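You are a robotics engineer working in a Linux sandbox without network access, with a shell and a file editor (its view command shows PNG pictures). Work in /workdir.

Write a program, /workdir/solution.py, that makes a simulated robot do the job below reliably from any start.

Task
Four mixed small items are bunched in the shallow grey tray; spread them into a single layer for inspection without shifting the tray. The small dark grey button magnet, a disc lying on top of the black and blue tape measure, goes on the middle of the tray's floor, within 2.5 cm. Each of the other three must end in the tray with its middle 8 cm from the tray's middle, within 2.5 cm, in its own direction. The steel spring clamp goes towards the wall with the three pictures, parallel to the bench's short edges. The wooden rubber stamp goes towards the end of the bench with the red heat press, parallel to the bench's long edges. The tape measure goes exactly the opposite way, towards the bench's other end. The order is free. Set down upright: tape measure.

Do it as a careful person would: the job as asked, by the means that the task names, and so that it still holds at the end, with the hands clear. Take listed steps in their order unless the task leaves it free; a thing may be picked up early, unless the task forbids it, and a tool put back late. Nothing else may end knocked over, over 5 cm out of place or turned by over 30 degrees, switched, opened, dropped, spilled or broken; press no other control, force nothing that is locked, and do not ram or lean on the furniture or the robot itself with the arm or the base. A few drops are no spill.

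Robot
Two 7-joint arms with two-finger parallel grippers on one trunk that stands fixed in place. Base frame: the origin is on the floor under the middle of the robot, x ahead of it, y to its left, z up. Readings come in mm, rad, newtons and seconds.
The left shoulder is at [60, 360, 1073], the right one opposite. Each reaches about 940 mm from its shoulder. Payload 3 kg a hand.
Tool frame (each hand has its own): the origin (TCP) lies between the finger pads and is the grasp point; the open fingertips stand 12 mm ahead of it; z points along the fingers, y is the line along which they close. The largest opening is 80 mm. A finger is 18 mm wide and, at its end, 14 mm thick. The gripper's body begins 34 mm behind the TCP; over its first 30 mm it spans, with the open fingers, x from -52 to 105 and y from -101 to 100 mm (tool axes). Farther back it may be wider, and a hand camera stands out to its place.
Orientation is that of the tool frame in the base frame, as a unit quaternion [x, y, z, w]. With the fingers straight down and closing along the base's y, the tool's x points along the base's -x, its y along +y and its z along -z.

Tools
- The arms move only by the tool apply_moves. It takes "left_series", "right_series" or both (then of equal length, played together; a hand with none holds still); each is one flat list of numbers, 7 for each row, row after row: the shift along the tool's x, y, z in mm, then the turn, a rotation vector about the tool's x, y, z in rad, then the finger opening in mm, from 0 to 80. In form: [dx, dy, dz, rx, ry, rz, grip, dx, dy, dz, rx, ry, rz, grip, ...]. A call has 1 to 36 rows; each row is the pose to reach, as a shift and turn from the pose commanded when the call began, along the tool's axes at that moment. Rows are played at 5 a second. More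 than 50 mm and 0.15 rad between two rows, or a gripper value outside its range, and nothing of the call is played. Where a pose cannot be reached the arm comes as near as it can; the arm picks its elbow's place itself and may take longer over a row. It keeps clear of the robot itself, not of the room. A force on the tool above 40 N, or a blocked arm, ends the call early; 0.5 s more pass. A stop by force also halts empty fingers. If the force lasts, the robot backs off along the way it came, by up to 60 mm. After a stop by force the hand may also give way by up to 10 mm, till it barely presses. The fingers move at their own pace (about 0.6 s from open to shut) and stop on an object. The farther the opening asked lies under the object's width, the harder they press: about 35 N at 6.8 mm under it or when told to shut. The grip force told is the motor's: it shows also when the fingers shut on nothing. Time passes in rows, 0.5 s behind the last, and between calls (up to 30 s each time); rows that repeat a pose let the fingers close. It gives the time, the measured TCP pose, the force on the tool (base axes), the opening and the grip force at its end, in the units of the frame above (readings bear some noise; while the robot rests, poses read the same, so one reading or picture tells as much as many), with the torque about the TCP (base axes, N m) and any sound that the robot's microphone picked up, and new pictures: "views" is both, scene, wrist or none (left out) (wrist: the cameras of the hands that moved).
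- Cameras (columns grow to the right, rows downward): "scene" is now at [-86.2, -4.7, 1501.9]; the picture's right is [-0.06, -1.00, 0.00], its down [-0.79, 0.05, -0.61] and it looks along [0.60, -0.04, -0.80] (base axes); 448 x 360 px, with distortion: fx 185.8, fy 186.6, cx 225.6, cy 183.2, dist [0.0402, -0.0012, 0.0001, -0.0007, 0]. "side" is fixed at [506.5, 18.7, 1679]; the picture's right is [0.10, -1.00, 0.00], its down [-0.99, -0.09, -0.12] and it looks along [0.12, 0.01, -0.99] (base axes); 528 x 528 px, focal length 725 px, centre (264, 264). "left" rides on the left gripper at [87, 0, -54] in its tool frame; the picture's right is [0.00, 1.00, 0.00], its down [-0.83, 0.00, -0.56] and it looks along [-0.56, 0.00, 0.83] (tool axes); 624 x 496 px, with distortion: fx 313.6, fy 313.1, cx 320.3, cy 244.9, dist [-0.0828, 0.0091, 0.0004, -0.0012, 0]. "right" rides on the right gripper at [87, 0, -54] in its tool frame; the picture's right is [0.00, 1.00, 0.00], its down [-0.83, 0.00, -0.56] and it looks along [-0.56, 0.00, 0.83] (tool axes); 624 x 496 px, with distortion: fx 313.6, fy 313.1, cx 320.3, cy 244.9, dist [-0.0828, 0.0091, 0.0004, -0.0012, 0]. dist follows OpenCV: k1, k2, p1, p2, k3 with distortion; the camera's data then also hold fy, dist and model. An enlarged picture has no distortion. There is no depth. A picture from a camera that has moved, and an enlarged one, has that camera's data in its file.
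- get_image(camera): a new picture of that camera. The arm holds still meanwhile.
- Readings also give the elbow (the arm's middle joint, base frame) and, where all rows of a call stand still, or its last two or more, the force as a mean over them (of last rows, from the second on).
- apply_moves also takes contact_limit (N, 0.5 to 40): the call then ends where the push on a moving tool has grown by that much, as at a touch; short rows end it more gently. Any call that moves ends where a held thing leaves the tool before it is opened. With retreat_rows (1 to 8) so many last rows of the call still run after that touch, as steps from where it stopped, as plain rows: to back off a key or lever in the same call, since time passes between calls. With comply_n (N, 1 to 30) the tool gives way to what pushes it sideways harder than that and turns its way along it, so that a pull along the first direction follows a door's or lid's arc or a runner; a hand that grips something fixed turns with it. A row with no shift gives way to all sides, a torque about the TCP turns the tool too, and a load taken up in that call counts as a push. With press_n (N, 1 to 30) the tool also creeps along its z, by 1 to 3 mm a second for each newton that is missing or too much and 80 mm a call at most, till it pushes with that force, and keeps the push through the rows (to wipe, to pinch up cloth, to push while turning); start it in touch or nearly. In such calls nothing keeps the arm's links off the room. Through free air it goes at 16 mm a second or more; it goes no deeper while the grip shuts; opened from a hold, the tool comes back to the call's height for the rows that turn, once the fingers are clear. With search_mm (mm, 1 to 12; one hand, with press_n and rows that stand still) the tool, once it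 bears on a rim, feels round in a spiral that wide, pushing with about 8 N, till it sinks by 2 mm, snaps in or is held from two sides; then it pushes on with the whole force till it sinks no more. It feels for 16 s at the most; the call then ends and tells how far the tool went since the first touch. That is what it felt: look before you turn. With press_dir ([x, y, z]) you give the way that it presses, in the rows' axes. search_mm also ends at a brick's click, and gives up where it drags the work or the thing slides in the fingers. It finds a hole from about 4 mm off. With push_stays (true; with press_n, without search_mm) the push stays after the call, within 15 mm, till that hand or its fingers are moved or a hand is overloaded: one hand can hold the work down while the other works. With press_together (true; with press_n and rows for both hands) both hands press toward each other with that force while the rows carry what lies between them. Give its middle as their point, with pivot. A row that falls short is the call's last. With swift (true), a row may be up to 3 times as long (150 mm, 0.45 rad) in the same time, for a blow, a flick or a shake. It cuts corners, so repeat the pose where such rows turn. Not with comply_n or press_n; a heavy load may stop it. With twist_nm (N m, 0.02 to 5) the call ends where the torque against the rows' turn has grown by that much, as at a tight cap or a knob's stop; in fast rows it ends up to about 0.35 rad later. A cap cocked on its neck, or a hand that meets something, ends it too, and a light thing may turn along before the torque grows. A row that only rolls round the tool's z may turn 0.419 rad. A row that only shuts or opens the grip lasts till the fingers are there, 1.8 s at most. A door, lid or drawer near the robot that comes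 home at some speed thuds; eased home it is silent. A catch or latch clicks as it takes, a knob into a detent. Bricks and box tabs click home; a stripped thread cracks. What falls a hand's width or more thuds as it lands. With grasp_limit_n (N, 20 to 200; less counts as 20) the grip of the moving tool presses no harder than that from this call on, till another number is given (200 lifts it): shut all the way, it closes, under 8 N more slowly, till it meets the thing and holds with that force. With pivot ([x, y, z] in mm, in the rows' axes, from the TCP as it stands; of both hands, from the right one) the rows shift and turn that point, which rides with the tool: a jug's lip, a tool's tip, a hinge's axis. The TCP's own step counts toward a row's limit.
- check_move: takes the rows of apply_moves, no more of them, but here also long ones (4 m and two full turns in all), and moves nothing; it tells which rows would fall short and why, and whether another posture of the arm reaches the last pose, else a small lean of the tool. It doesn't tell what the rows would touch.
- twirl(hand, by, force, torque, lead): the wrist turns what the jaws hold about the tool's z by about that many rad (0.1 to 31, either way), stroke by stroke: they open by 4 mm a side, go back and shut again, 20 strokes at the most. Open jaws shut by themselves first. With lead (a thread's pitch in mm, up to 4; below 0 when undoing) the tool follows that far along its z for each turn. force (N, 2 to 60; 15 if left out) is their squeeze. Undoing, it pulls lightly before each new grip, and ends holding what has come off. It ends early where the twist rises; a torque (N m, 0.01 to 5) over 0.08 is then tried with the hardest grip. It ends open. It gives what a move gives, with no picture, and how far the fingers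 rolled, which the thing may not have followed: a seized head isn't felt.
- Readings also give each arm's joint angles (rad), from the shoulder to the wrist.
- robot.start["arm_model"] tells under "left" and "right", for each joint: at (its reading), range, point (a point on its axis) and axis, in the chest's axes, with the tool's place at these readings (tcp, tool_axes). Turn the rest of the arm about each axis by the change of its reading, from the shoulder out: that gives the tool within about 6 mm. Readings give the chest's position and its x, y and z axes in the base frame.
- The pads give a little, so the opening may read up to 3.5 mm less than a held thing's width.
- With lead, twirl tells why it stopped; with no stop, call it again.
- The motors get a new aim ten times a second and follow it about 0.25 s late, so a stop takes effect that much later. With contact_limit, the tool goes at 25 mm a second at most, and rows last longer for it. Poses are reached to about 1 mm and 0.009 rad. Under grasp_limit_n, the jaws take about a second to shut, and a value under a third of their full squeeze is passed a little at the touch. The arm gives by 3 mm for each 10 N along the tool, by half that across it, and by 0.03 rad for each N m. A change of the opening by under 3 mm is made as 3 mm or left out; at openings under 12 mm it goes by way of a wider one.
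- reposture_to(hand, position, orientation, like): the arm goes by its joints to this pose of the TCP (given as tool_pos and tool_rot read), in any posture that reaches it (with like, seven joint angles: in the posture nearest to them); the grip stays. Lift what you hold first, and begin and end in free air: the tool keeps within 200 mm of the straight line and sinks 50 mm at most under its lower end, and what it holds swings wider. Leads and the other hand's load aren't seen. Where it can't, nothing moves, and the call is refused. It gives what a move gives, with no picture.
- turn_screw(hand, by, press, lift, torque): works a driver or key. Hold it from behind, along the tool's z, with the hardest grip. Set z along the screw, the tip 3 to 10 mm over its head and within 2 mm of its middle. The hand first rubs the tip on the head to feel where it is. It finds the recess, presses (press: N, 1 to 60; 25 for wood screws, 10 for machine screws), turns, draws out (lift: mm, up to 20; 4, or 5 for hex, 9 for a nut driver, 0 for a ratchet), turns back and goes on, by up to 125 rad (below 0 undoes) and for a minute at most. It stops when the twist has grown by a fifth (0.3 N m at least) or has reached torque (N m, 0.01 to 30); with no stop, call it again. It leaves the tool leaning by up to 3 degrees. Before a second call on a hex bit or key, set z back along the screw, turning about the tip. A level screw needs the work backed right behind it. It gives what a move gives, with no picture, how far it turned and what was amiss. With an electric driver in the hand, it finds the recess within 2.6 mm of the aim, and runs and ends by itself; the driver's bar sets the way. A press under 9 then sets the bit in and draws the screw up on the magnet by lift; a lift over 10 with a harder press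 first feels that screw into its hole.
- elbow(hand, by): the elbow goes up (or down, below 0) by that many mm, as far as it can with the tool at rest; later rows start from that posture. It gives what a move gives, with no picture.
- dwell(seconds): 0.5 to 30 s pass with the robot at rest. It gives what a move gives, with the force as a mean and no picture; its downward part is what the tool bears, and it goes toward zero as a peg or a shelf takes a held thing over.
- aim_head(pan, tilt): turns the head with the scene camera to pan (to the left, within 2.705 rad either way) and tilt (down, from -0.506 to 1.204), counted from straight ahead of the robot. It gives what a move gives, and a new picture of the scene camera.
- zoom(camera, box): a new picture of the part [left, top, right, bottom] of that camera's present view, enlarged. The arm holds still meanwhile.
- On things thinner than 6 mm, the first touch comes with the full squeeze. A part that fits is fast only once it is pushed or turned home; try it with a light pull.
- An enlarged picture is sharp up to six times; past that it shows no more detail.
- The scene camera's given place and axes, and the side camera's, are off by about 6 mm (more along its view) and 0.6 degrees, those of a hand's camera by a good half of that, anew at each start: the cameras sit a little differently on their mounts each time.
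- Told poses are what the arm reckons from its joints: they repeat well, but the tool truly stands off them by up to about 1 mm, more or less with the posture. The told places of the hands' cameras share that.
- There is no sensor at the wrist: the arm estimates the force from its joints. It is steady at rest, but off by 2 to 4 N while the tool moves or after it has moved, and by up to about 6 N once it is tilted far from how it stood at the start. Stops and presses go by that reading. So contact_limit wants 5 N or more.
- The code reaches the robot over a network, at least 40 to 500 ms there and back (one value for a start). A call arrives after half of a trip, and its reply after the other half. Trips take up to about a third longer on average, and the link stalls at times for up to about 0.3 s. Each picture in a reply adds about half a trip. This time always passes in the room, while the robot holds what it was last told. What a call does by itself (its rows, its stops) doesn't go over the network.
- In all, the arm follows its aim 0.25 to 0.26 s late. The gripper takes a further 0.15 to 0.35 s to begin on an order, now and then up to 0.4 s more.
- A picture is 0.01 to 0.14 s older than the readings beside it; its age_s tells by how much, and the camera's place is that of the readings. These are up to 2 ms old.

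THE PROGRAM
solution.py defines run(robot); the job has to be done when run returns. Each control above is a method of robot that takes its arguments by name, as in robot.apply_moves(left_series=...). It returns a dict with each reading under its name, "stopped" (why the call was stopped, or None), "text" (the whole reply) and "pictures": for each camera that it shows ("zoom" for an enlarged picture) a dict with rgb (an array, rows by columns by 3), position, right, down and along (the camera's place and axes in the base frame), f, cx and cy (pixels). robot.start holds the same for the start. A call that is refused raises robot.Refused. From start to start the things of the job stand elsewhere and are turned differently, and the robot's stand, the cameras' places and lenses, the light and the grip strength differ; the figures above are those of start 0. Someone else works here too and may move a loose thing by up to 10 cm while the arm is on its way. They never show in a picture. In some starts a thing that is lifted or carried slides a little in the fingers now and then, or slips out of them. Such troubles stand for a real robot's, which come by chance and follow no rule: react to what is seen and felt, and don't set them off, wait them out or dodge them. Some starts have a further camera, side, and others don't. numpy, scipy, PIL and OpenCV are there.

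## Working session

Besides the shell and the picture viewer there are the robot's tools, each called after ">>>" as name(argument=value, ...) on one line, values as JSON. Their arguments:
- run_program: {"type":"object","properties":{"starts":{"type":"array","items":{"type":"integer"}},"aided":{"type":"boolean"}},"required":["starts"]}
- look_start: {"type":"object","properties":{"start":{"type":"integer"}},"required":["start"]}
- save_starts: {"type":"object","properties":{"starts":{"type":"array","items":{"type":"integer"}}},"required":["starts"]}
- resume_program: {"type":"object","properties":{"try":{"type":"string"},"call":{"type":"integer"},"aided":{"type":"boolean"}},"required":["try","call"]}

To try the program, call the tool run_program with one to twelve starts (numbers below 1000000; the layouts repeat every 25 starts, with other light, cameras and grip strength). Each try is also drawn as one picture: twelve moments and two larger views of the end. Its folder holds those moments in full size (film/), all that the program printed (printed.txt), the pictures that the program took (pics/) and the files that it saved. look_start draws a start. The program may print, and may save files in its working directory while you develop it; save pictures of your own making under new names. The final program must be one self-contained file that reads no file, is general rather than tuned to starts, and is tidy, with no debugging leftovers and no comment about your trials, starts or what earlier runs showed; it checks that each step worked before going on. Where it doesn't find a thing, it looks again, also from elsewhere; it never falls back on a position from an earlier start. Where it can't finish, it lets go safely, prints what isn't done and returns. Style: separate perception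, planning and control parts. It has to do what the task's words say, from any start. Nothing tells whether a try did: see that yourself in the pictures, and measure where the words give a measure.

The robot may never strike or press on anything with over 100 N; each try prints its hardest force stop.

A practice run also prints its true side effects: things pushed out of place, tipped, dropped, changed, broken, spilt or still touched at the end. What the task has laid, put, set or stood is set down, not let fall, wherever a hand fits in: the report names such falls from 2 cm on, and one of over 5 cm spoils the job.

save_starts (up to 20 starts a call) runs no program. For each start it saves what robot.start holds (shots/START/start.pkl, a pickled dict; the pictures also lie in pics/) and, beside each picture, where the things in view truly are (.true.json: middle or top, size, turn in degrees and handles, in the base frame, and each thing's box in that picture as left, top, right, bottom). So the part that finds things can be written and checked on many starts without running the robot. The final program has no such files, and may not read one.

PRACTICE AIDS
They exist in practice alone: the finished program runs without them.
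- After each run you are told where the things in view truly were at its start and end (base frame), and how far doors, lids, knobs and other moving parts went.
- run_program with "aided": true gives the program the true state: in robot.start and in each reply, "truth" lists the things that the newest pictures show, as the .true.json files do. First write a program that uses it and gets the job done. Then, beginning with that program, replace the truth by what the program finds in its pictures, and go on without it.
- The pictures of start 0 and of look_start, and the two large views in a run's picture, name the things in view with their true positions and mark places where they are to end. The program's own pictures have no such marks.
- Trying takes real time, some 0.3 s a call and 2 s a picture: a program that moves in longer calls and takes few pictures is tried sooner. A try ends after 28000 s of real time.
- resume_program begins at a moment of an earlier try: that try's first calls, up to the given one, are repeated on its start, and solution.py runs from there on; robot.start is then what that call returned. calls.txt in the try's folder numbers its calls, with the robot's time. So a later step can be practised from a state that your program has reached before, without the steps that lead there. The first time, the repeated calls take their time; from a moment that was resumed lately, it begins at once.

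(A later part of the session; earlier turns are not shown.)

```bash
cd /workdir && cat src/a_common.py src/b1.py
```

```text
"""Spread four small items in a tray: magnet in the middle, the rest 8 cm out.

The program repeats one cycle until every item lies at its goal: look at the
tray with a hand camera, plan one move that the whole hand has room for (lift
an item across or slide a flat one, parking whatever is in the way), look again
from just above the item, and carry the move out by touch. Lengths are in mm,
angles in rad.

Parts: geometry and shapes, perception, planning, control, the job itself.
"""
from dataclasses import dataclass, field, replace
from functools import lru_cache

import cv2
import numpy as np
from scipy import ndimage
from scipy.spatial import ConvexHull
from scipy.spatial.transform import Rotation

# =============================================================================
# Geometry and shapes
# =============================================================================

DEG = np.pi / 180
UP = np.array([0.0, 0.0, 1.0])
HANDS = ("left", "right")
MAGNET, CLAMP, TAPE, STAMP = "button magnet", "spring clamp", "tape measure", "rubber stamp"

GOAL_RADIUS = 80.0
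GOAL_LIMIT = 20.0       # the task allows 25; the rest is kept for measuring error

TRAY_RIM = np.array([150.0, 120.0])     # half sizes
TRAY_FLOOR = np.array([142.0, 112.0])
RIM_HEIGHT = 31.0                       # above the tray's floor
FLOOR_THICKNESS = 4.0

FINGERTIP = 12.0                        # ahead of the TCP
TIP_EDGE = 8.0                          # from a fingertip's middle, along the tool's x
CAMERA_MOUNT = np.array([87.0, 0.0, -54.0])


class Trouble(Exception):
    """A step did not go as planned."""


def wrap(angle):
    return (angle + np.pi) % (2 * np.pi) - np.pi


def direction(angle):
    """Level unit vectors."""
    return np.stack([np.cos(angle), np.sin(angle), np.zeros_like(angle)], -1)


def turned(points, angle):
    """Points (..., 3) turned about the vertical."""
    c, s = np.cos(angle), np.sin(angle)
    x, y, z = points[..., 0], points[..., 1], points[..., 2]
    return np.stack(np.broadcast_arrays(c * x - s * y, s * x + c * y, z), -1)


def to_world(pose, points):
    """Points (K, 3) of a frame with poses (..., [x, y, z, yaw]), as (..., K, 3)."""
    return turned(points, pose[..., None, 3]) + pose[..., None, :3]


def to_local(pose, points):
    return turned(points - pose[..., None, :3], -pose[..., None, 3])


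def tool_axes(pose):
    """Tool axes, as columns, of hand poses (..., [x, y, z, heading, pitch]).

    The heading points to the camera's side; the fingers close level, across
    it. A positive pitch swings the fingers that way and raises the camera.
    """
    ahead, pitch = direction(pose[..., 3]), pose[..., 4, None]
    x = np.cos(pitch) * ahead + np.sin(pitch) * UP
    z = np.sin(pitch) * ahead - np.cos(pitch) * UP
    return np.stack([x, np.cross(z, x), z], -1)


def raised(pose, by):
    return pose + by * np.eye(pose.shape[-1])[2]


def lattice(xs, ys, zs):
    return np.array([(x, y, z) for x in xs for y in ys for z in zs], float)


def ring(radius, z, count=24):
    return radius * direction(np.arange(count) * 2 * np.pi / count) + z * UP


def rounded_box(half, radius, z):
    """Level outline of a rectangle with round corners."""
    arc = np.linspace(0, np.pi / 2, 5)
    signs = ((1, 1), (-1, 1), (-1, -1), (1, -1))
    return np.vstack([radius * direction(arc + k * np.pi / 2)
                      + [sx * (half[0] - radius), sy * (half[1] - radius), z]
                      for k, (sx, sy) in enumerate(signs)])


def prism(profile, axis, low, high):
    """A flat profile drawn out along an axis."""
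    return np.vstack([np.insert(np.array(profile, float), axis, end, axis=1) for end in (low, high)])


def hand_solids(opening):
    """Convex pieces of the hand that its own camera sees, in the tool frame."""
    tip = lattice((-10, 10), (-1, 15), (-6, FINGERTIP))
    shank = np.vstack([lattice((-10, 10), (0, 15), (-6,)), lattice((-11, 11), (4, 29), (-24, -36))])
    fingers = [(part + [0, opening / 2, 0]) * [1, side, 1] for part in (tip, shank) for side in (1, -1)]
    return fingers + [lattice((-19, 19), (y, y + 20), (-34, -50)) for y in range(-100, 100, 20)]


@lru_cache(maxsize=None)
def hand_points(opening):
    """Points on all of the hand that can meet something below it, in the tool frame."""
    along = np.linspace(-102, 102, 21)
    pad = opening / 2
    finger = np.vstack([lattice((-TIP_EDGE, 0, TIP_EDGE), (pad, pad + 7, pad + 14.5), (FINGERTIP - 1,)),
                        lattice((-9.5, 0, 9.5), (pad + 14.5,), (-4,)),
                        lattice((-10, 0, 10), (pad + 21,), (-14,)),
                        lattice((-10.5, 0, 10.5), (pad + 27,), (-24,))])
    body = [lattice((-19, 0, 19), along, (-34,)), lattice((-27, 27), along, (-62,)),
            lattice((-32, 32), along[::2], (-95,)), ring(70, -105, 16)]
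    block = [lattice((-53, -42, -30), (-17, -6, 6, 17), (-42,)), lattice((-53,), (-17, 0, 17), (-60, -80))]
    camera = [lattice((x,), (-15, 0, 15), (z,)) for x, z in ((72, -60), (92, -46), (102, -56), (112, -68))]
    return np.vstack([finger, finger * [1, -1, 1], *body, *block, *camera])


@dataclass
class Grip:
    """How the fingers take hold of a shape."""
    points: tuple           # spots that they may aim at
    setback: float          # how far the TCP stays behind that spot
    headings: tuple         # of the hand, in the shape's frame
    pitches: tuple
    width: float            # the opening that reads while it is held
    opening: float          # on the way in
    tip_gap: float = 2.0    # kept under the fingertips; 0: they feel for the surface
    slides: bool = False


class Shape:
    """A thing as it rests: coloured convex parts about an origin on the ground."""
    CELL, MARGIN = 1.5, 18.0

    def __init__(self, parts, grips, middles=((0, 0, 0),)):
        self.parts, self.grips, self.middles = parts, grips, np.array(middles, float)
        corners = np.vstack([vertices for _, vertices in parts])
        self.height = corners[:, 2].max()
        self.low = np.append(corners.min(0)[:2] - self.MARGIN, 0.0)
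        axes = [np.arange(a, b + self.MARGIN, self.CELL) for a, b in zip(self.low, corners.max(0))]
        cells = np.stack(np.meshgrid(*axes, indexing="ij"), -1)
        solid = np.zeros(cells.shape[:3], bool)
        for _, vertices in parts:
            near = np.all((cells > vertices.min(0) - 1) & (cells < vertices.max(0) + 1), -1)
            planes = ConvexHull(vertices).equations
            solid[near] |= (cells[near] @ planes[:, :3].T + planes[:, 3]).max(1) < self.CELL / 3
        solid = np.maximum.accumulate(solid[..., ::-1], axis=2)[..., ::-1]
        self.distances = ndimage.distance_transform_edt(~solid, self.CELL).astype(np.float32)
        ground, covered = cells[:, :, 0], solid[:, :, 0]
        border = ground[covered & ~ndimage.binary_erosion(covered)]
        self.sole = np.vstack([border[::3], ground[::5, ::5][covered[::5, ::5]]]) + 2 * UP

    def distance(self, points):
        """From points of its own frame to the shape or the space under it."""
        index = np.clip(np.rint((points - self.low) / self.CELL), 0, np.array(self.distances.shape) - 1)
        index = index.astype(np.int32)
        return self.distances[index[..., 0], index[..., 1], index[..., 2]]


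ANY_HEADING = tuple(np.arange(-180, 180, 15) * DEG)
LENGTHWISE = (0.0, np.pi)
PITCHES = tuple(np.array([-15, -8, 0, 8, 15, 20, 25, 30, 35]) * DEG)


def fingertips_on(top):
    """A flat thing can also be slid under the fingertips, which needs no room beside it."""
    return Grip((top,), FINGERTIP, ANY_HEADING, PITCHES, 2.0, 2.0, tip_gap=0, slides=True)


def magnet_shape():
    grip = Grip(((0, 0, 2),), 10, ANY_HEADING, tuple(np.array([-10, -5, 0, 5, 10]) * DEG), 16.6, 26, tip_gap=0)
    return Shape([("grey", np.vstack([ring(9, 0), ring(9, 5)]))], [grip, fingertips_on((0, 0, 5))])


def clamp_shape():
    jaws = [(x, side * y) for x, y in ((-51, 3.3), (-40, 7.7), (-22, 11.6), (-2, 11.6)) for side in (1, -1)]
    parts = [("steel", prism(jaws, 2, 1, 17)),
             ("steel", prism([(-3, 11.6), (-3, -11.6), (13, 13.2), (13, -13.2)], 2, 1, 17))]
    for side in (1, -1):
        arm = np.array([(12, 13.2), (12, 0), (16.5, 7), (27, 11), (27, 15)]) * [1, side]
        parts += [("steel", prism(arm, 2, 1, 17)),
                  ("black", lattice((26, 50.5), (12 * side, 20.4 * side), (0, 18)))]
    grip = Grip(((-10, 0, 9), (-2, 0, 9)), 5, LENGTHWISE, PITCHES, 24.5, 37)
    # "Its middle" may be that of the whole or that of the half that carries the hinge.
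    return Shape(parts, [grip, fingertips_on((0, 0, 17))], middles=((0, 0, 0), (-1.3, -10.4, 0)))


def tape_shape():
    arc = direction(np.linspace(0, np.pi, 13))[:, :2]

    def case(inset, half_width):
        foot = [(-35 + inset, 4), (-31, inset), (31, inset), (35 - inset, 4)]
        return prism(np.vstack([arc * [35 - inset, 33 - inset] + [0, 32], foot]), 1, -half_width, half_width)

    def plates(radius, half_width):
        return prism(ring(radius, 0)[:, :2] + [-1, 32.5], 1, -half_width, half_width)

    parts = [("black", np.vstack([case(0, 13.5), case(2, 16)])),
             ("blue", np.vstack([plates(28, 17), plates(26, 19)])),
             ("blue", prism([(13, 62), (18, 66.5), (30, 56), (29, 51)], 1, -7, 7)),
             ("steel", lattice((-11, 9), (18, 21.5), (12, 45)))]
    return Shape(parts, [Grip(((0, 0, 32),), 14, LENGTHWISE, PITCHES, 31.8, 50)])


def stamp_shape():
    knob = [(7, 35), (14.5, 53), (16, 60), (15.6, 65), (13, 71.5), (8, 76), (2, 78)]
    parts = [("wood", np.vstack([rounded_box((31, 15.5), 3, z) for z in (3, 17)])),
             ("wood", np.vstack([ring(8.5, 17, 12), ring(7, 35, 12)])),
             ("wood", np.vstack([ring(radius, z, 16) for radius, z in knob]))]
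    return Shape(parts, [Grip(((0, 0, 61),), 0, ANY_HEADING, PITCHES, 30.1, 46)])


SHAPES = {MAGNET: magnet_shape(), CLAMP: clamp_shape(), TAPE: tape_shape(), STAMP: stamp_shape()}


@dataclass
class Item:
    name: str
    shape: Shape
    pose: np.ndarray        # x, y, z of its origin, and yaw
    support: str = None     # the item that it lies on

    def clearance(self, points):
        """Least distance to each set of points (..., K, 3)."""
        return self.shape.distance(to_local(self.pose, points)).min(-1)


@dataclass
class Scene:
    tray: np.ndarray                            # x, y, z of the floor's middle, and yaw
    ways: dict                                  # item name: yaw of its way from the middle
    items: dict = field(default_factory=dict)

    def goal(self, name):
        way = self.ways.get(name)
        return self.tray[:3] + (0 if way is None else GOAL_RADIUS * direction(way))

    def miss(self, item, poses=None):
        """How far the item's middle is from its goal, as it lies or at other poses."""
        middles = to_world(item.pose if poses is None else poses, item.shape.middles)
        return np.linalg.norm((middles - self.goal(item.name))[..., :2], axis=-1).max(-1)

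    def wall_clearance(self, points):
        """Least distance from each set of points to the tray's wall and what may stand beyond it."""
        local = to_local(self.tray, points)
        height = local[..., 2]
        corner = np.abs(local[..., :2]) - (TRAY_FLOOR - 10)
        beyond = np.hypot(*np.moveaxis(np.maximum(corner, 0), -1, 0)) + np.minimum(corner.max(-1), 0) - 10
        wall = np.maximum(4 * np.clip(height / RIM_HEIGHT, 0, 1) - beyond, height - RIM_HEIGHT)
        return np.minimum(wall, np.maximum(85 - beyond, height - 80)).min(-1)



# =============================================================================
# Perception
# =============================================================================

USUAL_BENCH_HEIGHT = 750.0      # a first guess; the fit and a touch replace it
MOUNT_SPREAD = np.array([3.0, 3.0, 6.0, 0.4 * DEG, 0.4 * DEG, 0.4 * DEG])
TRAY = np.vstack([rounded_box(TRAY_RIM, 15, RIM_HEIGHT), rounded_box(TRAY_FLOOR + 2, 10, -FLOOR_THICKNESS)])


def ramp(value, low, high):
    return np.clip((value - low) / (high - low), 0, 1)


class View:
    """One picture with its camera, corrected by how that sits off its mount."""

    def __init__(self, picture, mount=np.zeros(6)):
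        self.picture, self.mount = picture, mount
        self.rgb = cv2.GaussianBlur(picture["rgb"].astype(np.float32), (0, 0), 0.6) + 4
        self.hidden = np.zeros(self.rgb.shape[:2], np.uint8)
        self.balance(np.ones(3))

    def balance(self, grey):
        """Counts brightness and warmth of colour from this grey."""
        red, green, blue = np.moveaxis(np.log(self.rgb / np.float32(grey)), -1, 0)
        self.brightness, self.warmth = (red + green + blue) / 3, red - blue

    def camera(self, mount=None):
        mount = self.mount if mount is None else mount
        axes = np.column_stack([self.picture[key] for key in ("right", "down", "along")])
        return self.picture["position"] + axes @ mount[:3], axes @ Rotation.from_rotvec(mount[3:]).as_matrix()

    def project(self, points, mount=None):
        """Columns and rows of points (..., 3)."""
        position, axes = self.camera(mount)
        local = (points - position) @ axes
        x, y = np.moveaxis(local[..., :2] / np.maximum(local[..., 2:], 1.0), -1, 0)
        k1, k2, p1, p2, k3 = self.picture.get("dist", np.zeros(5))
        r2 = np.minimum(x * x + y * y, 3.0)
        scale = 1 + r2 * (k1 + r2 * (k2 + r2 * k3))
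        x, y = x * scale + 2 * p1 * x * y + p2 * (r2 + 2 * x * x), y * scale + 2 * p2 * x * y + p1 * (r2 + 2 * y * y)
        return np.stack([x, y], -1) * self.focal + self.centre

    @property
    def focal(self):
        return np.array([self.picture["f"], self.picture.get("fy", self.picture["f"])])

    @property
    def centre(self):
        return np.array([self.picture["cx"], self.picture["cy"]]) - 0.5

    def scale(self, point):
        """Pixels to a mm there."""
        return self.focal[0] / np.linalg.norm(self.camera()[0] - point)

    def rays(self, pixels):
        """Rough directions of pixels, leaving the distortion aside."""
        local = np.insert((pixels - self.centre) / self.focal, 2, 1.0, axis=-1)
        return local / np.linalg.norm(local, axis=-1, keepdims=True) @ self.camera()[1].T

    def silhouette(self, solids, margin=0):
        """The pixels that convex solids cover."""
        mask = np.zeros_like(self.hidden)
        for vertices in solids:
            corners = np.clip(self.project(vertices), -4000, 4000)
            cv2.fillConvexPoly(mask, cv2.convexHull(np.rint(corners * 8).astype(np.int32)), 1, shift=3)
        return cv2.dilate(mask, cv2.getStructuringElement(cv2.MORPH_ELLIPSE, (2 * margin + 1,) * 2))

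    def hide_fingers(self, position, axes, opening):
        self.hidden = self.silhouette([position + part @ axes.T for part in hand_solids(opening)], 7)

    def shows(self, pixels, covered=0):
        return sample(self.hidden | covered, pixels, 1, order=0) == 0


def sample(image, pixels, beyond=0.0, order=1):
    return ndimage.map_coordinates(image, [pixels[..., 1], pixels[..., 0]], order=order, cval=beyond)


def sweep(view, frame, half, cell, yaws, probes):
    """Scores level poses about a frame by probes: (evidence image, points of the thing, weight).

    Gives the poses (yaws, columns, rows, 4) and their scores.
    """
    count = np.ceil(np.array(half) / cell).astype(int)
    pad = int(max(np.linalg.norm(points[:, :2], axis=1).max() for _, points, _ in probes) / cell) + 2
    x, y = np.meshgrid(*(cell * np.arange(-n - pad, n + pad + 1) for n in count), indexing="ij")
    plane = turned(np.stack([x, y, 0 * x], -1), frame[3]) + frame[:3]
    columns, rows = 2 * count + 1
    scores = np.zeros((len(yaws), columns, rows), np.float32)
    for evidence, points, weight in probes:
        for height in np.unique(points[:, 2]):
            layer = sample(evidence, view.project(plane + height * UP)) * np.float32(weight / len(points))
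            for score, yaw in zip(scores, yaws):
                for i, j in np.rint(turned(points[points[:, 2] == height], yaw)[:, :2] / cell).astype(int) + pad:
                    score += layer[i:i + columns, j:j + rows]
    poses = np.zeros(scores.shape + (4,), np.float32)
    poses[..., :3], poses[..., 3] = plane[pad:-pad, pad:-pad], frame[3] + np.reshape(yaws, (-1, 1, 1))
    return poses, scores


def best_of(poses, scores, count, apart=12.0):
    """The best poses that differ clearly from each other, with their scores."""
    poses, scores, found = poses.reshape(-1, 4), scores.ravel(), []
    order = np.argsort(-scores)[:4000]
    while len(order) and len(found) < count:
        pose = poses[order[0]]
        found.append((pose.astype(float), float(scores[order[0]])))
        distance = np.linalg.norm(poses[order, :2] - pose[:2], axis=1) + 25 * np.abs(wrap(poses[order, 3] - pose[3]))
        order = order[distance > apart]
    return found


@dataclass
class Outline:
    """Where a view should show edges of a thing."""
    view: View
    points: np.ndarray      # in the thing's frame
    normals: np.ndarray     # in the picture, outward
    colours: np.ndarray
    visible: float          # share of the whole outline

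    def edges(self, pixels, reach):
        """How far out along each normal the fitting edge lies, and how clear it is (0 to 1)."""
        steps = np.arange(-reach - 1, reach + 1.1, 0.25)
        line = pixels[:, None] + steps[:, None] * self.normals[:, None]
        lighter, warmer = (values[:, :-8] - values[:, 8:] for values in (
            sample(image, line, np.nan) for image in (self.view.brightness, self.view.warmth)))
        colours, steps = self.colours[:, None], steps[4:-4]
        tint = np.clip(warmer, 0, 0.15)     # all but the blue parts are a little warmer than the tray
        contrast = np.nan_to_num(np.select([colours == name for name in ("light", "wood", "blue", "steel")],
                                           [lighter, warmer, -warmer, np.abs(lighter) + tint], tint - lighter))
        peak = np.pad((contrast[:, 1:-1] >= contrast[:, :-2]) & (contrast[:, 1:-1] > contrast[:, 2:]), ((0, 0), (1, 1)))
        best = np.argmax(contrast * peak * np.exp(-(steps / reach) ** 2), axis=1)
        return steps[best], ramp((contrast * peak)[np.arange(len(best)), best], 0.03, 0.15)


def outline_at(pose, outline):
    return outline.view.project(to_world(pose, outline.points))


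def fit_edges(outlines, place, start, spread, reaches):
    """Refines a guess till the outlines, as place(guess, outline) projects them, lie on edges.

    Gives the result and the share of the outlines that lies on edges.
    """
    guess, spread = np.array(start, float), np.array(spread, float)

    def shifts(values, pixels):
        return np.concatenate([((place(values, outline) - at) * outline.normals).sum(-1)
                               for outline, at in zip(outlines, pixels)])

    for reach in reaches:
        pixels = [place(guess, outline) for outline in outlines]
        offsets, clear = np.hstack([outline.edges(at, reach) for outline, at in zip(outlines, pixels)])
        slopes = np.stack([shifts(guess + step, pixels) for step in np.diag(spread / 100)], -1) * 100
        change = np.zeros(len(guess))
        for tolerance in np.array([1.0, 0.5, 0.3, 0.3]) * reach:
            weights = clear / (1 + ((offsets - slopes @ change) / tolerance) ** 2) ** 2 / 4
            change = np.linalg.solve(slopes.T * weights @ slopes + np.eye(len(guess)),
                                     slopes.T @ (weights * offsets) - (guess - start) / spread)
        guess += change * spread
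    return guess, float(np.mean(clear * (np.abs(offsets - slopes @ change) < 1.5)))


def outline_of(view, parts, pose, covered=0, spacing=2.5):
    """The visible border of convex parts at a pose."""
    pieces = []
    for colour, vertices in parts:
        pixels = view.project(to_world(pose, vertices))
        hull = cv2.convexHull(np.float32(pixels), returnPoints=False).ravel()
        for a, b in zip(hull, np.roll(hull, -1)):
            along = pixels[b] - pixels[a]
            length = np.linalg.norm(along)
            count = min(int(length / spacing + 0.7), 200)
            pieces += [(vertices[a] + (vertices[b] - vertices[a]) * (k + 0.5) / count,
                        np.array([along[1], -along[0]]) / length, colour) for k in range(count)]
    points, normals, colours = (np.array(column) for column in zip(*pieces))
    own = view.silhouette([to_world(pose, vertices) for _, vertices in parts])
    pixels = view.project(to_world(pose, points))
    border = sample(own, pixels + 2.5 * normals, order=0) == 0
    free = border & view.shows(pixels + 2.5 * normals, covered) & view.shows(pixels - 2.5 * normals, covered)
    return Outline(view, points[free], normals[free], colours[free], free.sum() / max(border.sum(), 1))


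# ----------------------------------------------------------------------------- the tray

def fit_rim(view, tray, spread, reaches):
    """The tray's pose as one view shows it, and the share of its rim that lies on edges."""
    outline = outline_of(view, [("light", TRAY)], tray, spacing=4)
    if outline.visible < 0.5:
        return tray, 0.0
    return fit_edges([outline], outline_at, tray, spread, reaches)


def find_tray(view, frame, half, cell, yaws, heights):
    """Searches about a frame for the tray, light and cool in colour on the dark mat; gives what fit_rim gives."""
    area = to_world(frame, lattice(*(np.linspace(-size - 150, size + 150, 40) for size in half), (0,)))
    pixels = view.project(area)
    pixels = pixels[view.shows(pixels)]
    if len(pixels) < 100:
        return frame, 0.0
    brightness, warmth = sample(view.brightness, pixels), sample(view.warmth, pixels)
    mat = brightness <= np.percentile(brightness, 25)
    grey = (ramp(view.brightness - np.median(brightness[mat]), 0.1, 0.5)
            * ramp(view.warmth - np.median(warmth[mat]), 0.02, -0.08) * (1 - view.hidden))
    along = np.linspace(-0.9, 0.9, 9)

    def border(inset):
        x, y = TRAY_RIM - inset
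        return np.vstack([lattice(along * x, (-y, y), (RIM_HEIGHT,)), lattice((-x, x), along * y, (RIM_HEIGHT,))])

    probes = [(grey, np.vstack([border(inset) for inset in (2, 6, 12, 30)]), 1.0),
              (grey, np.vstack([border(-inset) for inset in (3, 7, 13)]), -1.0)]
    reach = 2.5 + 12 * view.scale(frame[:3])
    fits = []
    for height in heights:
        (pose, score), = best_of(*sweep(view, raised(frame, height), half, cell, yaws, probes), 1)
        pose, share = fit_rim(view, pose, (30, 30, 30, 0.2), np.geomspace(reach, 2.5, 5))
        fits.append((share * min(score / 0.4, 1), pose))
    share, pose = max(fits, key=lambda fit: fit[0])
    return pose, share


def track_tray(view, tray):
    """The pose of a tray that was measured before, or None if this view does not show it.

    That measurement rests on several views, so it stands unless the tray has clearly moved.
    """
    guess = tray
    for _ in range(2):
        pose, share = fit_rim(view, guess, (5, 5, 1e-3, 0.05), (8, 5, 3, 2.5))
        if share > 0.75:
            moved = np.linalg.norm(to_world(pose, TRAY) - to_world(tray, TRAY), axis=1).max()
            return pose if moved > 9 else tray
        guess = find_tray(view, tray, (120, 120), 3, np.arange(-90, 90, 3) * DEG, (0,))[0]
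        guess[2] = tray[2]
    return None


def fit_tray(views, tray, tray_spread):
    """Fits the tray's pose and the camera's mount to the rim in several views of one camera.

    Gives both and the share of the rim that lies on edges.
    """
    def place(values, outline):
        tilt = np.outer(outline.points[:, :2] @ values[4:6], UP)
        return outline.view.project(to_world(values[:4], outline.points + tilt), values[6:])

    outlines = [outline_of(view, [("light", TRAY)], tray, spacing=6) for view in views]
    spread = [*tray_spread, 0.004, 0.004, *MOUNT_SPREAD]
    values, share = fit_edges(outlines, place, [*tray, *np.zeros(8)], spread, (20, 14, 9, 5, 3, 2.5))
    return values[:4], values[6:], share


# ----------------------------------------------------------------------------- the room

def rib_direction(views, tray):
    """The yaw of the mat's ribs, which run along the bench's long edges."""
    x, y = np.meshgrid(*[np.arange(-320.0, 320.0)] * 2, indexing="ij")
    plane = np.stack([x, y, 0 * x], -1) + tray[:3] - FLOOR_THICKNESS * UP
    turns = []
    for view in views:
        pixels = view.project(plane)
        image = sample(view.brightness, pixels)
        mat = view.shows(pixels, view.silhouette([to_world(tray, TRAY)], 8))
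        mat &= ndimage.maximum_filter(image, 9) < np.percentile(image[mat], 20) + 0.7
        slope = ndimage.gaussian_filter(image, 1, (1, 0)) + 1j * ndimage.gaussian_filter(image, 1, (0, 1))
        turns.append(ndimage.uniform_filter(-slope ** 2, 15)[mat][::20])
    turns = np.concatenate(turns)
    mean = np.sum(turns / (np.abs(turns) + 1e-9))
    mean = np.sum(turns[np.abs(np.angle(turns / mean)) < 10 * DEG])
    return np.angle(mean) / 2


def patches(view, mask, least_area, least_fill):
    """Rays to the patches in a mask, largest first."""
    mask = cv2.morphologyEx(np.uint8(mask), cv2.MORPH_OPEN, np.ones((3, 3), np.uint8))
    _, _, boxes, centres = cv2.connectedComponentsWithStats(mask)
    width, height, area = boxes[1:, 2:].T
    keep = np.flatnonzero((area >= least_area) & (area >= least_fill * width * height))
    return view.rays(centres[1:][keep[np.argsort(-area[keep])]])


def find_press(view, bench_height):
    """Roughly where the red heat press stands, or None."""
    red, green, blue = np.moveaxis(view.rgb, -1, 0)
    position = view.camera()[0]
    for ray in patches(view, red > 2.8 * np.maximum(green, blue), 120, 0.2):
        if ray[2] < -0.1:
            return position + ray * (bench_height + 250 - position[2]) / ray[2]
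    return None


def find_pictures(view):
    """The direction in which colourful pictures hang side by side on a plain wall, or None."""
    rows, columns = np.indices(view.hidden.shape)
    high = view.rays(np.stack([columns, rows], -1))[..., 2] > -0.2
    if high.mean() < 0.05:
        return None
    tint = np.log(view.rgb) - np.log(view.rgb).mean(-1, keepdims=True)
    rays = patches(view, high & (np.linalg.norm(tint - np.median(tint[high], 0), axis=-1) > 0.22), 150, 0.45)
    near = (rays @ rays.T > np.cos(25 * DEG)) & (np.abs(rays[:, 2, None] - rays[:, 2]) < 0.1)
    return rays[near[np.argmax(near.sum(1))]].mean(0) if near.sum(1).max(initial=0) >= 3 else None


def item_ways(long_edge, tray, press, pictures):
    """The yaw in which each item goes from the tray's middle."""
    stamp = long_edge + np.pi * (direction(long_edge) @ (press - tray[:3]) < 0)
    clamp = stamp + np.pi / 2 * np.sign(direction(stamp + np.pi / 2) @ pictures)
    return {STAMP: stamp, TAPE: stamp + np.pi, CLAMP: clamp}
```

```bash
cd /workdir && cat src/b2.py src/c_planning.py
```

```text
# ----------------------------------------------------------------------------- the items

LEAST_QUALITY = {STAMP: 0.5, TAPE: 0.3, CLAMP: 0.5, MAGNET: 0.6}     # in the order of the search


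@dataclass
class Sighting:
    item: Item
    on_edges: float     # share of its visible outline that lies on edges
    visible: float      # share of its outline that nothing hides
    colour: float       # how well its colours match, up to 1

    @property
    def quality(self):
        return self.on_edges * min(self.colour, 1.0) * min(self.visible + 0.3, 1.0)


def solids(items):
    return [to_world(item.pose, vertices) for item in items for _, vertices in item.shape.parts]


class TrayView:
    """Finds items in one view of the tray."""

    def __init__(self, view, tray):
        self.view, self.tray = view, tray
        floor = view.project(to_world(tray, lattice(np.arange(-120, 121, 8), np.arange(-88, 89, 8), (0,))))
        floor = floor[view.shows(floor)]
        if len(floor):
            view.balance([np.median(sample(view.rgb[..., band], floor)) for band in range(3)])

    def probes(self, name, support, covered):
        """Where an item shows which colours."""
        view = self.view
        free = np.float32(1 - (view.hidden | covered))
        wood, blue = ramp(view.warmth, 0.25, 0.45) * free, ramp(view.warmth, -0.08, -0.3) * free
        dark, bright = ramp(view.brightness, -0.3, -0.6) * free, ramp(view.brightness, -0.4, -0.15) * free
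        if name == STAMP:
            base = lattice(np.linspace(-28, 28, 7), (-12.5, 12.5), (5, 17))
            beside = np.vstack([lattice((-28, -20, 20, 28), (-21, 21), (10,)), lattice((-36, 36), (-9, 9), (10,))])
            return [(wood, base, 0.7), (wood, ring(13, 60, 12), 0.5), (wood, beside, -0.4)]
        if name == TAPE:
            top = np.vstack([lattice((x,), (-11, 0, 11), (z,)) for x, z in ((-30, 46), (-20, 58), (0, 64), (31, 40))])
            plates = np.vstack([lattice((-x, x), (-17.5, 17.5), (z,)) for x, z in ((6, 55), (16, 50), (22, 42))])
            return [(blue, lattice((17, 22, 26), (-5, 0, 5), (60,)), 0.5), (blue, plates, 0.3),
                    (dark * (1 - blue), top, 0.35), (blue, top, -0.3)]
        if name == CLAMP:
            metal = np.maximum(ramp(view.warmth, 0.04, 0.1), ramp(view.brightness, 0.05, 0.2)) * bright * (1 - wood)
            body = np.vstack([lattice((-2, 4, 10), (-7, 0, 7), (17,)), lattice((-45, -40), (-2, 2), (17,)),
                              lattice((-28, -20, -12), (-9, 9), (17,))])
            return [(dark, lattice((29, 35, 41, 47), (-16, 16), (17,)), 0.5), (metal, body, 0.45),
                    (dark, lattice((-28, -22, -16), (0,), (17,)), 0.25),
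                    (dark, lattice((32, 40, 48), (0,), (17,)), -0.1), (dark, lattice((58,), (-16, 16), (17,)), -0.1)]
        face = np.vstack([ring(3, 5, 4), ring(7, 5, 10)])
        if support:
            lighter = ramp(view.brightness, -0.75, -0.35) * free * (1 - blue)
            return [(lighter, face, 2.5), (lighter, ring(11, 5, 14), -2.5)]
        darker = ramp(view.brightness, 0.0, -0.5)
        return [(darker * free, face, 1.5), (darker * free, ring(13, 3, 14), -1.5),
                (ramp(view.warmth, 0.0, 0.08) * free * (1 - wood), face, 0.3)]

    def fit(self, item, others):
        """The item with its pose refined against the edges nearby."""
        view, pose = self.view, item.pose
        covered = view.silhouette(solids(other for other in others if other.name != item.support
                                         and other.support != item.name), 1)
        parts = [("light", ring(9, 5))] if item.support else item.shape.parts
        scale = view.scale(pose[:3])
        on_edges = 0.0
        for reaches in ((6 * scale, 5 * scale), (4 * scale, 3 * scale), (2.5, 2.5)):
            outline = outline_of(view, parts, pose, covered)
            if len(outline.points) < 8:
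                return Sighting(item, 0.0, 0.0, 0.0)
            pose, on_edges = fit_edges([outline], outline_at, pose, (6, 6, 1e-3, 0.2), reaches)
        colour = sum(weight * sample(evidence, view.project(to_world(pose, points))).mean()
                     for evidence, points, weight in self.probes(item.name, item.support, covered))
        return Sighting(replace(item, pose=pose), on_edges, outline.visible, colour)

    def search(self, name, others, support=None):
        """The best sighting of an item anywhere on the tray's floor, or on top of another item."""
        covered = self.view.silhouette(solids(other for other in others if other is not support), 2)
        probes = self.probes(name, support, covered)
        yaws = {MAGNET: [0.0], STAMP: np.arange(0, 180, 10) * DEG}.get(name, np.arange(0, 360, 8) * DEG)
        if support:
            poses, scores = sweep(self.view, raised(support.pose, support.shape.height), (16, 12), 1.0, yaws, probes)
        else:
            poses, scores = sweep(self.view, self.tray, TRAY_FLOOR - 8, 2.0, yaws, probes)

        def best_fit(guesses):
            return max((self.fit(Item(name, SHAPES[name], pose, support and support.name), others) for pose in guesses),
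                       key=lambda sighting: sighting.quality)

        pose = best_fit(pose for pose, _ in best_of(poses, scores, 4)).item.pose
        nudged = to_world(pose, np.vstack([np.zeros(3), ring(7, 0, 4)]))    # a fit may settle beside the true edges
        turns = [0.0] if name == MAGNET else np.array([-10, 0, 10]) * DEG
        return best_fit(np.append(position, pose[3] + turn) for position in nudged for turn in turns)

    def find_missing(self, items):
        """Adds the items that this view shows to those that are known."""
        for name in (name for name in LEAST_QUALITY if name not in items):
            supports = [None, items[TAPE]] if name == MAGNET and TAPE in items else [None]
            best = max((self.search(name, list(items.values()), support) for support in supports),
                       key=lambda sighting: sighting.quality)
            if best.quality >= LEAST_QUALITY[name]:
                items[name] = best.item

    def refit(self, name, items):
        """A sighting of an item about where it was."""
        return self.fit(items[name], [other for other in items.values() if other.name != name])

# =============================================================================
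# Planning
# =============================================================================

ORDER = (CLAMP, MAGNET, TAPE, STAMP)    # low things first: tall ones stand in the hand's way
TRAVEL_HEIGHT = 125.0                   # of the TCP above the tray's floor
PROBING_OPENING = 16.0
RELEASE_GAP = 8.0                       # added to a held width to let go
ITEM_ROOM, WALL_ROOM = 4.0, 2.0         # least clearances
LIFTS = (12.0, 26.0, 42.0, 60.0, 90.0)
UPRIGHT_VIEW = 25 * DEG                 # the pitch at which the camera's free view is straight down
EXTRA_MOVE, SLIDING = 1.6, 1.0          # costs of one more move, and of sliding rather than lifting
FLOOR_GRID = lattice(np.arange(-105, 106, 15), np.arange(-75, 76, 15), (0,))


class Reach:
    """What one arm reaches, from the robot's model of it."""

    def __init__(self, start, hand):
        model = start["arm_model"][hand]
        chest, axes = np.array(start["chest position"]), np.array(start["chest axes"])
        shoulder, _, _, elbow, wrist, _, flange = chest + np.array(model["point"]) @ axes
        tcp = chest + np.array(model["tcp"]) @ axes
        self.shoulder = shoulder
        self.length = np.linalg.norm(elbow - shoulder) + np.linalg.norm(wrist - elbow)
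        tool_z = (tcp - flange) / np.linalg.norm(tcp - flange)
        self.setback = (tcp - wrist) @ tool_z
        self.offset = np.linalg.norm(np.cross(tcp - wrist, tool_z))
        ends = np.array(model["range"][6]) * np.sign(np.array(model["axis"][6]) @ axes @ -tool_z)
        self.mid_turn, self.half_turn = np.pi + ends.mean(), abs(ends[1] - ends[0]) / 2

    def bearing(self, position):
        return np.arctan2(position[..., 1] - self.shoulder[1], position[..., 0] - self.shoulder[0])

    def unwound(self, pose):
        """The pose with its heading counted within the wrist's range of turn."""
        middle = self.bearing(pose) + self.mid_turn
        pose = pose.copy()
        pose[..., 3] = middle + wrap(pose[..., 3] - middle)
        return pose

    def margins(self, pose):
        """Stretch left in the arm and turn left in the wrist."""
        axes = tool_axes(pose)
        back = self.shoulder - pose[..., :3] + self.setback * axes[..., 2]
        x, y, z = np.moveaxis(np.einsum("...i,...ij->...j", back, axes), -1, 0)
        stretch = self.length - np.hypot(np.hypot(x, y) - self.offset, z)
        return stretch, self.half_turn - np.abs(wrap(np.arctan2(y, x) + np.pi - self.mid_turn))

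    def cost(self, pose):
        stretch, turn = self.margins(pose)
        cost = shortfall(stretch, 30) + shortfall(turn, 20 * DEG)
        return np.where((stretch > 6) & (turn > 3 * DEG), cost, np.inf)


def shortfall(value, wanted):
    """0 where a margin is as wide as wanted, 1 where it is gone."""
    return np.clip(1 - value / wanted, 0, None) ** 2


def hand_cloud(poses, opening):
    return hand_points(opening) @ np.swapaxes(tool_axes(poses), -1, -2) + poses[..., None, :3]


def carried(hand_poses, item_pose, new_item_poses):
    """Where hands that hold an item go when it goes to new poses."""
    turn = new_item_poses[..., 3] - item_pose[3]
    position = new_item_poses[..., :3] + turned(hand_poses[..., :3] - item_pose[:3], turn)
    return np.concatenate([position, np.stack(np.broadcast_arrays(
        hand_poses[..., 3] + turn, hand_poses[..., 4]), -1)], -1)


def stations(starts, ends, grip):
    """Poses on the way that need room at the floor's level: the last alone, unless the item is slid."""
    shares = np.linspace(1, 0, 4 if grip.slides else 1, endpoint=False)[:, None]
    return starts[..., None, :] + shares * (ends - starts)[..., None, :]


def grasps(scene, item, grip):
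    """Hand poses that hold an item in this way."""
    headings = item.pose[3] + np.array(grip.headings)
    if item.support:    # the tape's top is level only across its width
        headings = scene.items[item.support].pose[3] + np.array(LENGTHWISE)
    poses = np.array([(*point, heading, pitch) for point in to_world(item.pose, np.array(grip.points))
                      for heading in headings for pitch in grip.pitches])
    axes, pitch = tool_axes(poses), poses[:, 4]
    poses[:, :3] -= grip.setback * axes[:, :, 2]
    if grip.slides:     # the lowest edge of the fingertips bears on it
        poses[:, :3] += TIP_EDGE * np.sign(pitch)[:, None] * axes[:, :, 0]
    tips = FINGERTIP * np.cos(pitch) + TIP_EDGE * np.abs(np.sin(pitch))
    poses[:, 2] = np.maximum(poses[:, 2], item.pose[2] + tips + grip.tip_gap)
    return poses


def viewing_pose(reach, target, heading, height):
    """A hand pose near this heading whose camera shows the target just ahead of the fingers."""
    turns, pitches = np.meshgrid(np.arange(-180, 180, 10) * DEG, np.arange(-10, 31, 4) * DEG)
    poses = np.zeros((turns.size, 5))
    poses[:, 3], poses[:, 4] = heading + turns.ravel(), pitches.ravel()
    slant = UPRIGHT_VIEW - poses[:, 4]
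    camera = target + height * (np.cos(slant)[:, None] * UP + np.sin(slant)[:, None] * direction(poses[:, 3]))
    poses[:, :3] = camera - tool_axes(poses) @ CAMERA_MOUNT
    stretch, turn = reach.margins(poses)
    cost = np.abs(turns.ravel()) + 3 * np.abs(slant) + 9 * (shortfall(stretch, 40) + shortfall(turn, 20 * DEG))
    return reach.unwound(poses[np.argmin(cost)])


def probing_pose(reach, scene, heading):
    """Where the nearly shut fingers have the most room to touch the tray's floor."""
    turns = np.arange(-180, 180, 20) * DEG
    poses = np.array([(*spot, heading + turn, 0.0) for spot in to_world(scene.tray, FLOOR_GRID) for turn in turns])
    poses = raised(poses, FINGERTIP)
    clouds = hand_cloud(poses, PROBING_OPENING)
    gap = np.min([scene.wall_clearance(clouds) + 5] + [item.clearance(clouds) for item in scene.items.values()], 0)
    cost = (9 * shortfall(gap, 18) + reach.cost(poses) + 0.2 * np.abs(poses[:, 3] - heading)
            + np.linalg.norm(poses[:, :2] - scene.tray[:2], axis=1) / 300)
    return reach.unwound(poses[np.argmin(cost)])


@dataclass
class Move:
    """One pick-and-place, or one slide."""
    item: Item
    grip: Grip
    hand: str
    pick: np.ndarray
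    place: np.ndarray
    cost: float
    blockers: list          # names of the items that have to leave first
    lift: float = 0.0       # of the carry, above the higher of pick and place

    @property
    def level(self):
        return max(self.pick[2], self.place[2])

    def swept(self, lift):
        """Points that the hand and the item pass on the way across."""
        change = self.place - self.pick
        path = np.linspace(self.pick, self.place, 3 + int(np.abs(change[:2]).sum() / 10 + abs(change[3]) * 9))
        path[:, 2] = self.level + lift
        return self.cloud(path[1:] if self.grip.slides else path, self.grip.width)

    def cloud(self, poses, opening):
        """Points of the hand and of the item that it holds, at these hand poses."""
        sole = to_local(self.pick[:4], to_world(self.item.pose, self.item.shape.sole))
        return np.concatenate([hand_cloud(poses, opening), to_world(poses[:, :4], sole)], 1).reshape(-1, 3)

    def needs(self):
        """Points that other items must keep clear of for this move."""
        return self.cloud(np.vstack([self.pick, stations(self.pick, self.place, self.grip)]), self.grip.opening)


def cheapest_first(moves):
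    return sorted(filter(None, moves), key=lambda move: move.cost)


class Planner:
    """Chooses the next move in a scene.

    Throughout, "wanted" are later moves that the one being planned has to make room for.
    """

    def __init__(self, scene, reaches, hand_in_use):
        self.scene, self.reaches, self.hand_in_use = scene, reaches, hand_in_use

    def next_move(self, waiting):
        """A move that can be made now for the first of the waiting items that can be helped, and that item's name."""
        for name in waiting:
            move = self.first_step(self.scene.items[name], []) if name in self.scene.items else None
            if move:
                return move, name
        raise Trouble("no move is left that would help")

    def first_step(self, item, wanted):
        """The first move in taking an item to its goal, or else to a spot where it is better off."""
        grips = [grip for grip in item.shape.grips if not (grip.slides and item.support)]
        for choices in [(False, True)] if wanted else [(False,), (True,)]:
            moves = [self.best_move(item, grip, parks, wanted) for grip in grips for parks in choices]
            for move in cheapest_first(moves):
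                if move.blockers:
                    move = self.first_step(self.scene.items[move.blockers[0]], [*wanted, move])
                if move:
                    return move
        return None

    def best_move(self, item, grip, parks, wanted):
        """The cheapest way to take an item to its goal, or to park it; None if there is none."""
        others = [other for other in self.scene.items.values() if other is not item]
        stays = np.isin([other.name for other in others], [move.item.name for move in wanted])

        def blocking_cost(blocked):
            return np.where((blocked & stays).any(-1), np.inf, EXTRA_MOVE * blocked.sum(-1))

        picks, pick_cost, pick_blocked = self.picks(item, grip, others)
        spots, spot_cost, spot_blocked = self.spots(item, grip, others, parks, wanted)
        usable = np.flatnonzero(np.isfinite(pick_cost + blocking_cost(pick_blocked)))
        free = np.flatnonzero(np.isfinite(spot_cost + blocking_cost(spot_blocked)))
        p, s = (index.ravel() for index in np.meshgrid(usable, free))
        places, blocked = carried(picks[p], item.pose, spots[s]), pick_blocked[p] | spot_blocked[s]

        moves = []
        for hand, reach in self.reaches.items():
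            starts, ends = reach.unwound(picks)[p], reach.unwound(places)
            cost = ((pick_cost + reach.cost(picks))[p] + spot_cost[s] + reach.cost(places)
                    + 0.3 * np.abs(ends[:, 3] - starts[:, 3]) + 0.6 * (hand != self.hand_in_use))
            bound = cost + blocking_cost(blocked)
            order = np.argsort(bound)[:min(np.isfinite(bound).sum(), 12000)]
            for first in range(0, len(order), 400):     # room for the hand at the far end is slow to test
                batch = order[first:first + 400]
                if len(moves) >= 12 and bound[batch[0]] > moves[11].cost:
                    break
                hands = hand_cloud(stations(starts[batch], ends[batch], grip), grip.width + RELEASE_GAP)
                extra, in_way = self.room(others, hands)
                in_way |= blocked[batch]
                total = cost[batch] + extra + blocking_cost(in_way)
                moves = cheapest_first(moves + [
                    Move(item, grip, hand, starts[batch[k]], ends[batch[k]], total[k],
                         [other.name for other, hit in zip(others, in_way[k]) if hit])
                    for k in np.argsort(total)[:12] if np.isfinite(total[k])])
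        return next(iter(cheapest_first(self.with_lift(move, others) for move in moves[:24])), None)

    def with_lift(self, move, others):
        """The move with the least lift that clears everything on the way, or None."""
        if not np.isfinite(self.reaches[move.hand].cost(np.linspace(move.pick, move.place, 8))).all():
            return None
        obstacles = [other for other in others if other.name not in move.blockers]
        for lift in (0.0,) if move.grip.slides else LIFTS:
            points = move.swept(lift)
            if (self.scene.wall_clearance(points) > WALL_ROOM
                    and all(other.clearance(points) > ITEM_ROOM + 1 for other in obstacles)):
                return replace(move, lift=lift, cost=move.cost + lift / 50)
        return None

    def room(self, others, clouds, spared=None):
        """For each cloud of points, the cost of its narrow gaps and which of the items it runs into."""
        clouds = clouds.reshape(len(clouds), np.prod(clouds.shape[1:-1]), 3)
        gaps = np.full((len(clouds), len(others)), np.inf)
        for column, other in enumerate(others):
            if other.name != spared:
                gaps[:, column] = other.clearance(clouds)
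        wall, blocked = self.scene.wall_clearance(clouds), gaps < ITEM_ROOM
        cost = shortfall(wall, 8) + np.where(blocked, 0, shortfall(gaps, 12)).sum(-1)
        return np.where(wall > WALL_ROOM, cost, np.inf), blocked

    def picks(self, item, grip, others):
        """Hand poses that take the item, with their costs and the items in their way."""
        poses = grasps(self.scene, item, grip)
        cost, blocked = self.room(others, hand_cloud(poses, grip.opening), spared=item.support)
        blocked |= np.array([other.support == item.name for other in others], bool)
        return poses, cost + (poses[:, 4] / max(grip.pitches)) ** 2 / 2 + SLIDING * grip.slides, blocked

    def spots(self, item, grip, others, parks, wanted):
        """New poses for the item, with their costs and the items in their way."""
        poses, cost = self.parking_spots(item, grip, bool(wanted)) if parks else self.goal_spots(item, grip)
        narrow, blocked = self.room(others, to_world(stations(item.pose, poses, grip), item.shape.sole))
        cost += narrow + np.linalg.norm(poses[:, :2] - item.pose[:2], axis=1) / 400
        for move in wanted:
            gap, low_carry = (item.shape.distance(to_local(poses, points)).min(-1)
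                              for points in (move.needs(), move.swept(LIFTS[1])[::3]))
            cost += np.where(gap > ITEM_ROOM + (4 if parks else 1), shortfall(gap, 16), np.inf)
            cost += 2 * shortfall(low_carry, 16)
        return poses, cost, blocked

    def on_floor(self, item, grip, positions, step):
        """Item poses at these positions, with all turns that the grip allows."""
        turns = [0.0] if grip.slides else np.arange(-180, 180, step) * DEG
        return np.array([(x, y, self.scene.tray[2], item.pose[3] + turn) for x, y, _ in positions for turn in turns])

    def goal_spots(self, item, grip):
        offsets = np.vstack([np.zeros((1, 3))] + [ring(radius, 0, 12) for radius in (2.5, 5, 7.5, 10, 14)])
        poses = self.on_floor(item, grip, self.scene.goal(item.name) + turned(offsets, self.scene.tray[3]), 15)
        miss = self.scene.miss(item, poses)
        within = miss < GOAL_LIMIT - 1.5
        return poses[within], (miss[within] / 10) ** 2

    def parking_spots(self, item, grip, in_the_way):
        """Spots all over the floor; for an item that is in nobody's way, only those better than its own.

        A spot costs more near a wall, near a goal that is filled sooner, and
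        where the hand that is nearest to the item's goal hardly reaches it.
        """
        scene = self.scene
        poses = np.vstack([item.pose, self.on_floor(item, grip, to_world(scene.tray, FLOOR_GRID), 30)])
        soles = to_world(poses, item.shape.sole)
        cost = shortfall(scene.wall_clearance(soles), 25) + scene.miss(item, poses) / 400
        for name in ORDER[:ORDER.index(item.name)]:
            cost += shortfall(np.linalg.norm((soles - scene.goal(name))[..., :2], axis=-1).min(-1), 60)
        reach = min(self.reaches.values(), key=lambda one: np.linalg.norm(one.shoulder - scene.goal(item.name)))
        holds = grasps(scene, replace(item, support=None), item.shape.grips[0])[::2]
        cost += np.minimum(reach.cost(carried(holds, item.pose, poses[:, None])).min(-1), EXTRA_MOVE)
        keep = np.flatnonzero(in_the_way | (cost[1:] < cost[0] - 0.3)) + 1
        return poses[keep], cost[keep] + EXTRA_MOVE
```

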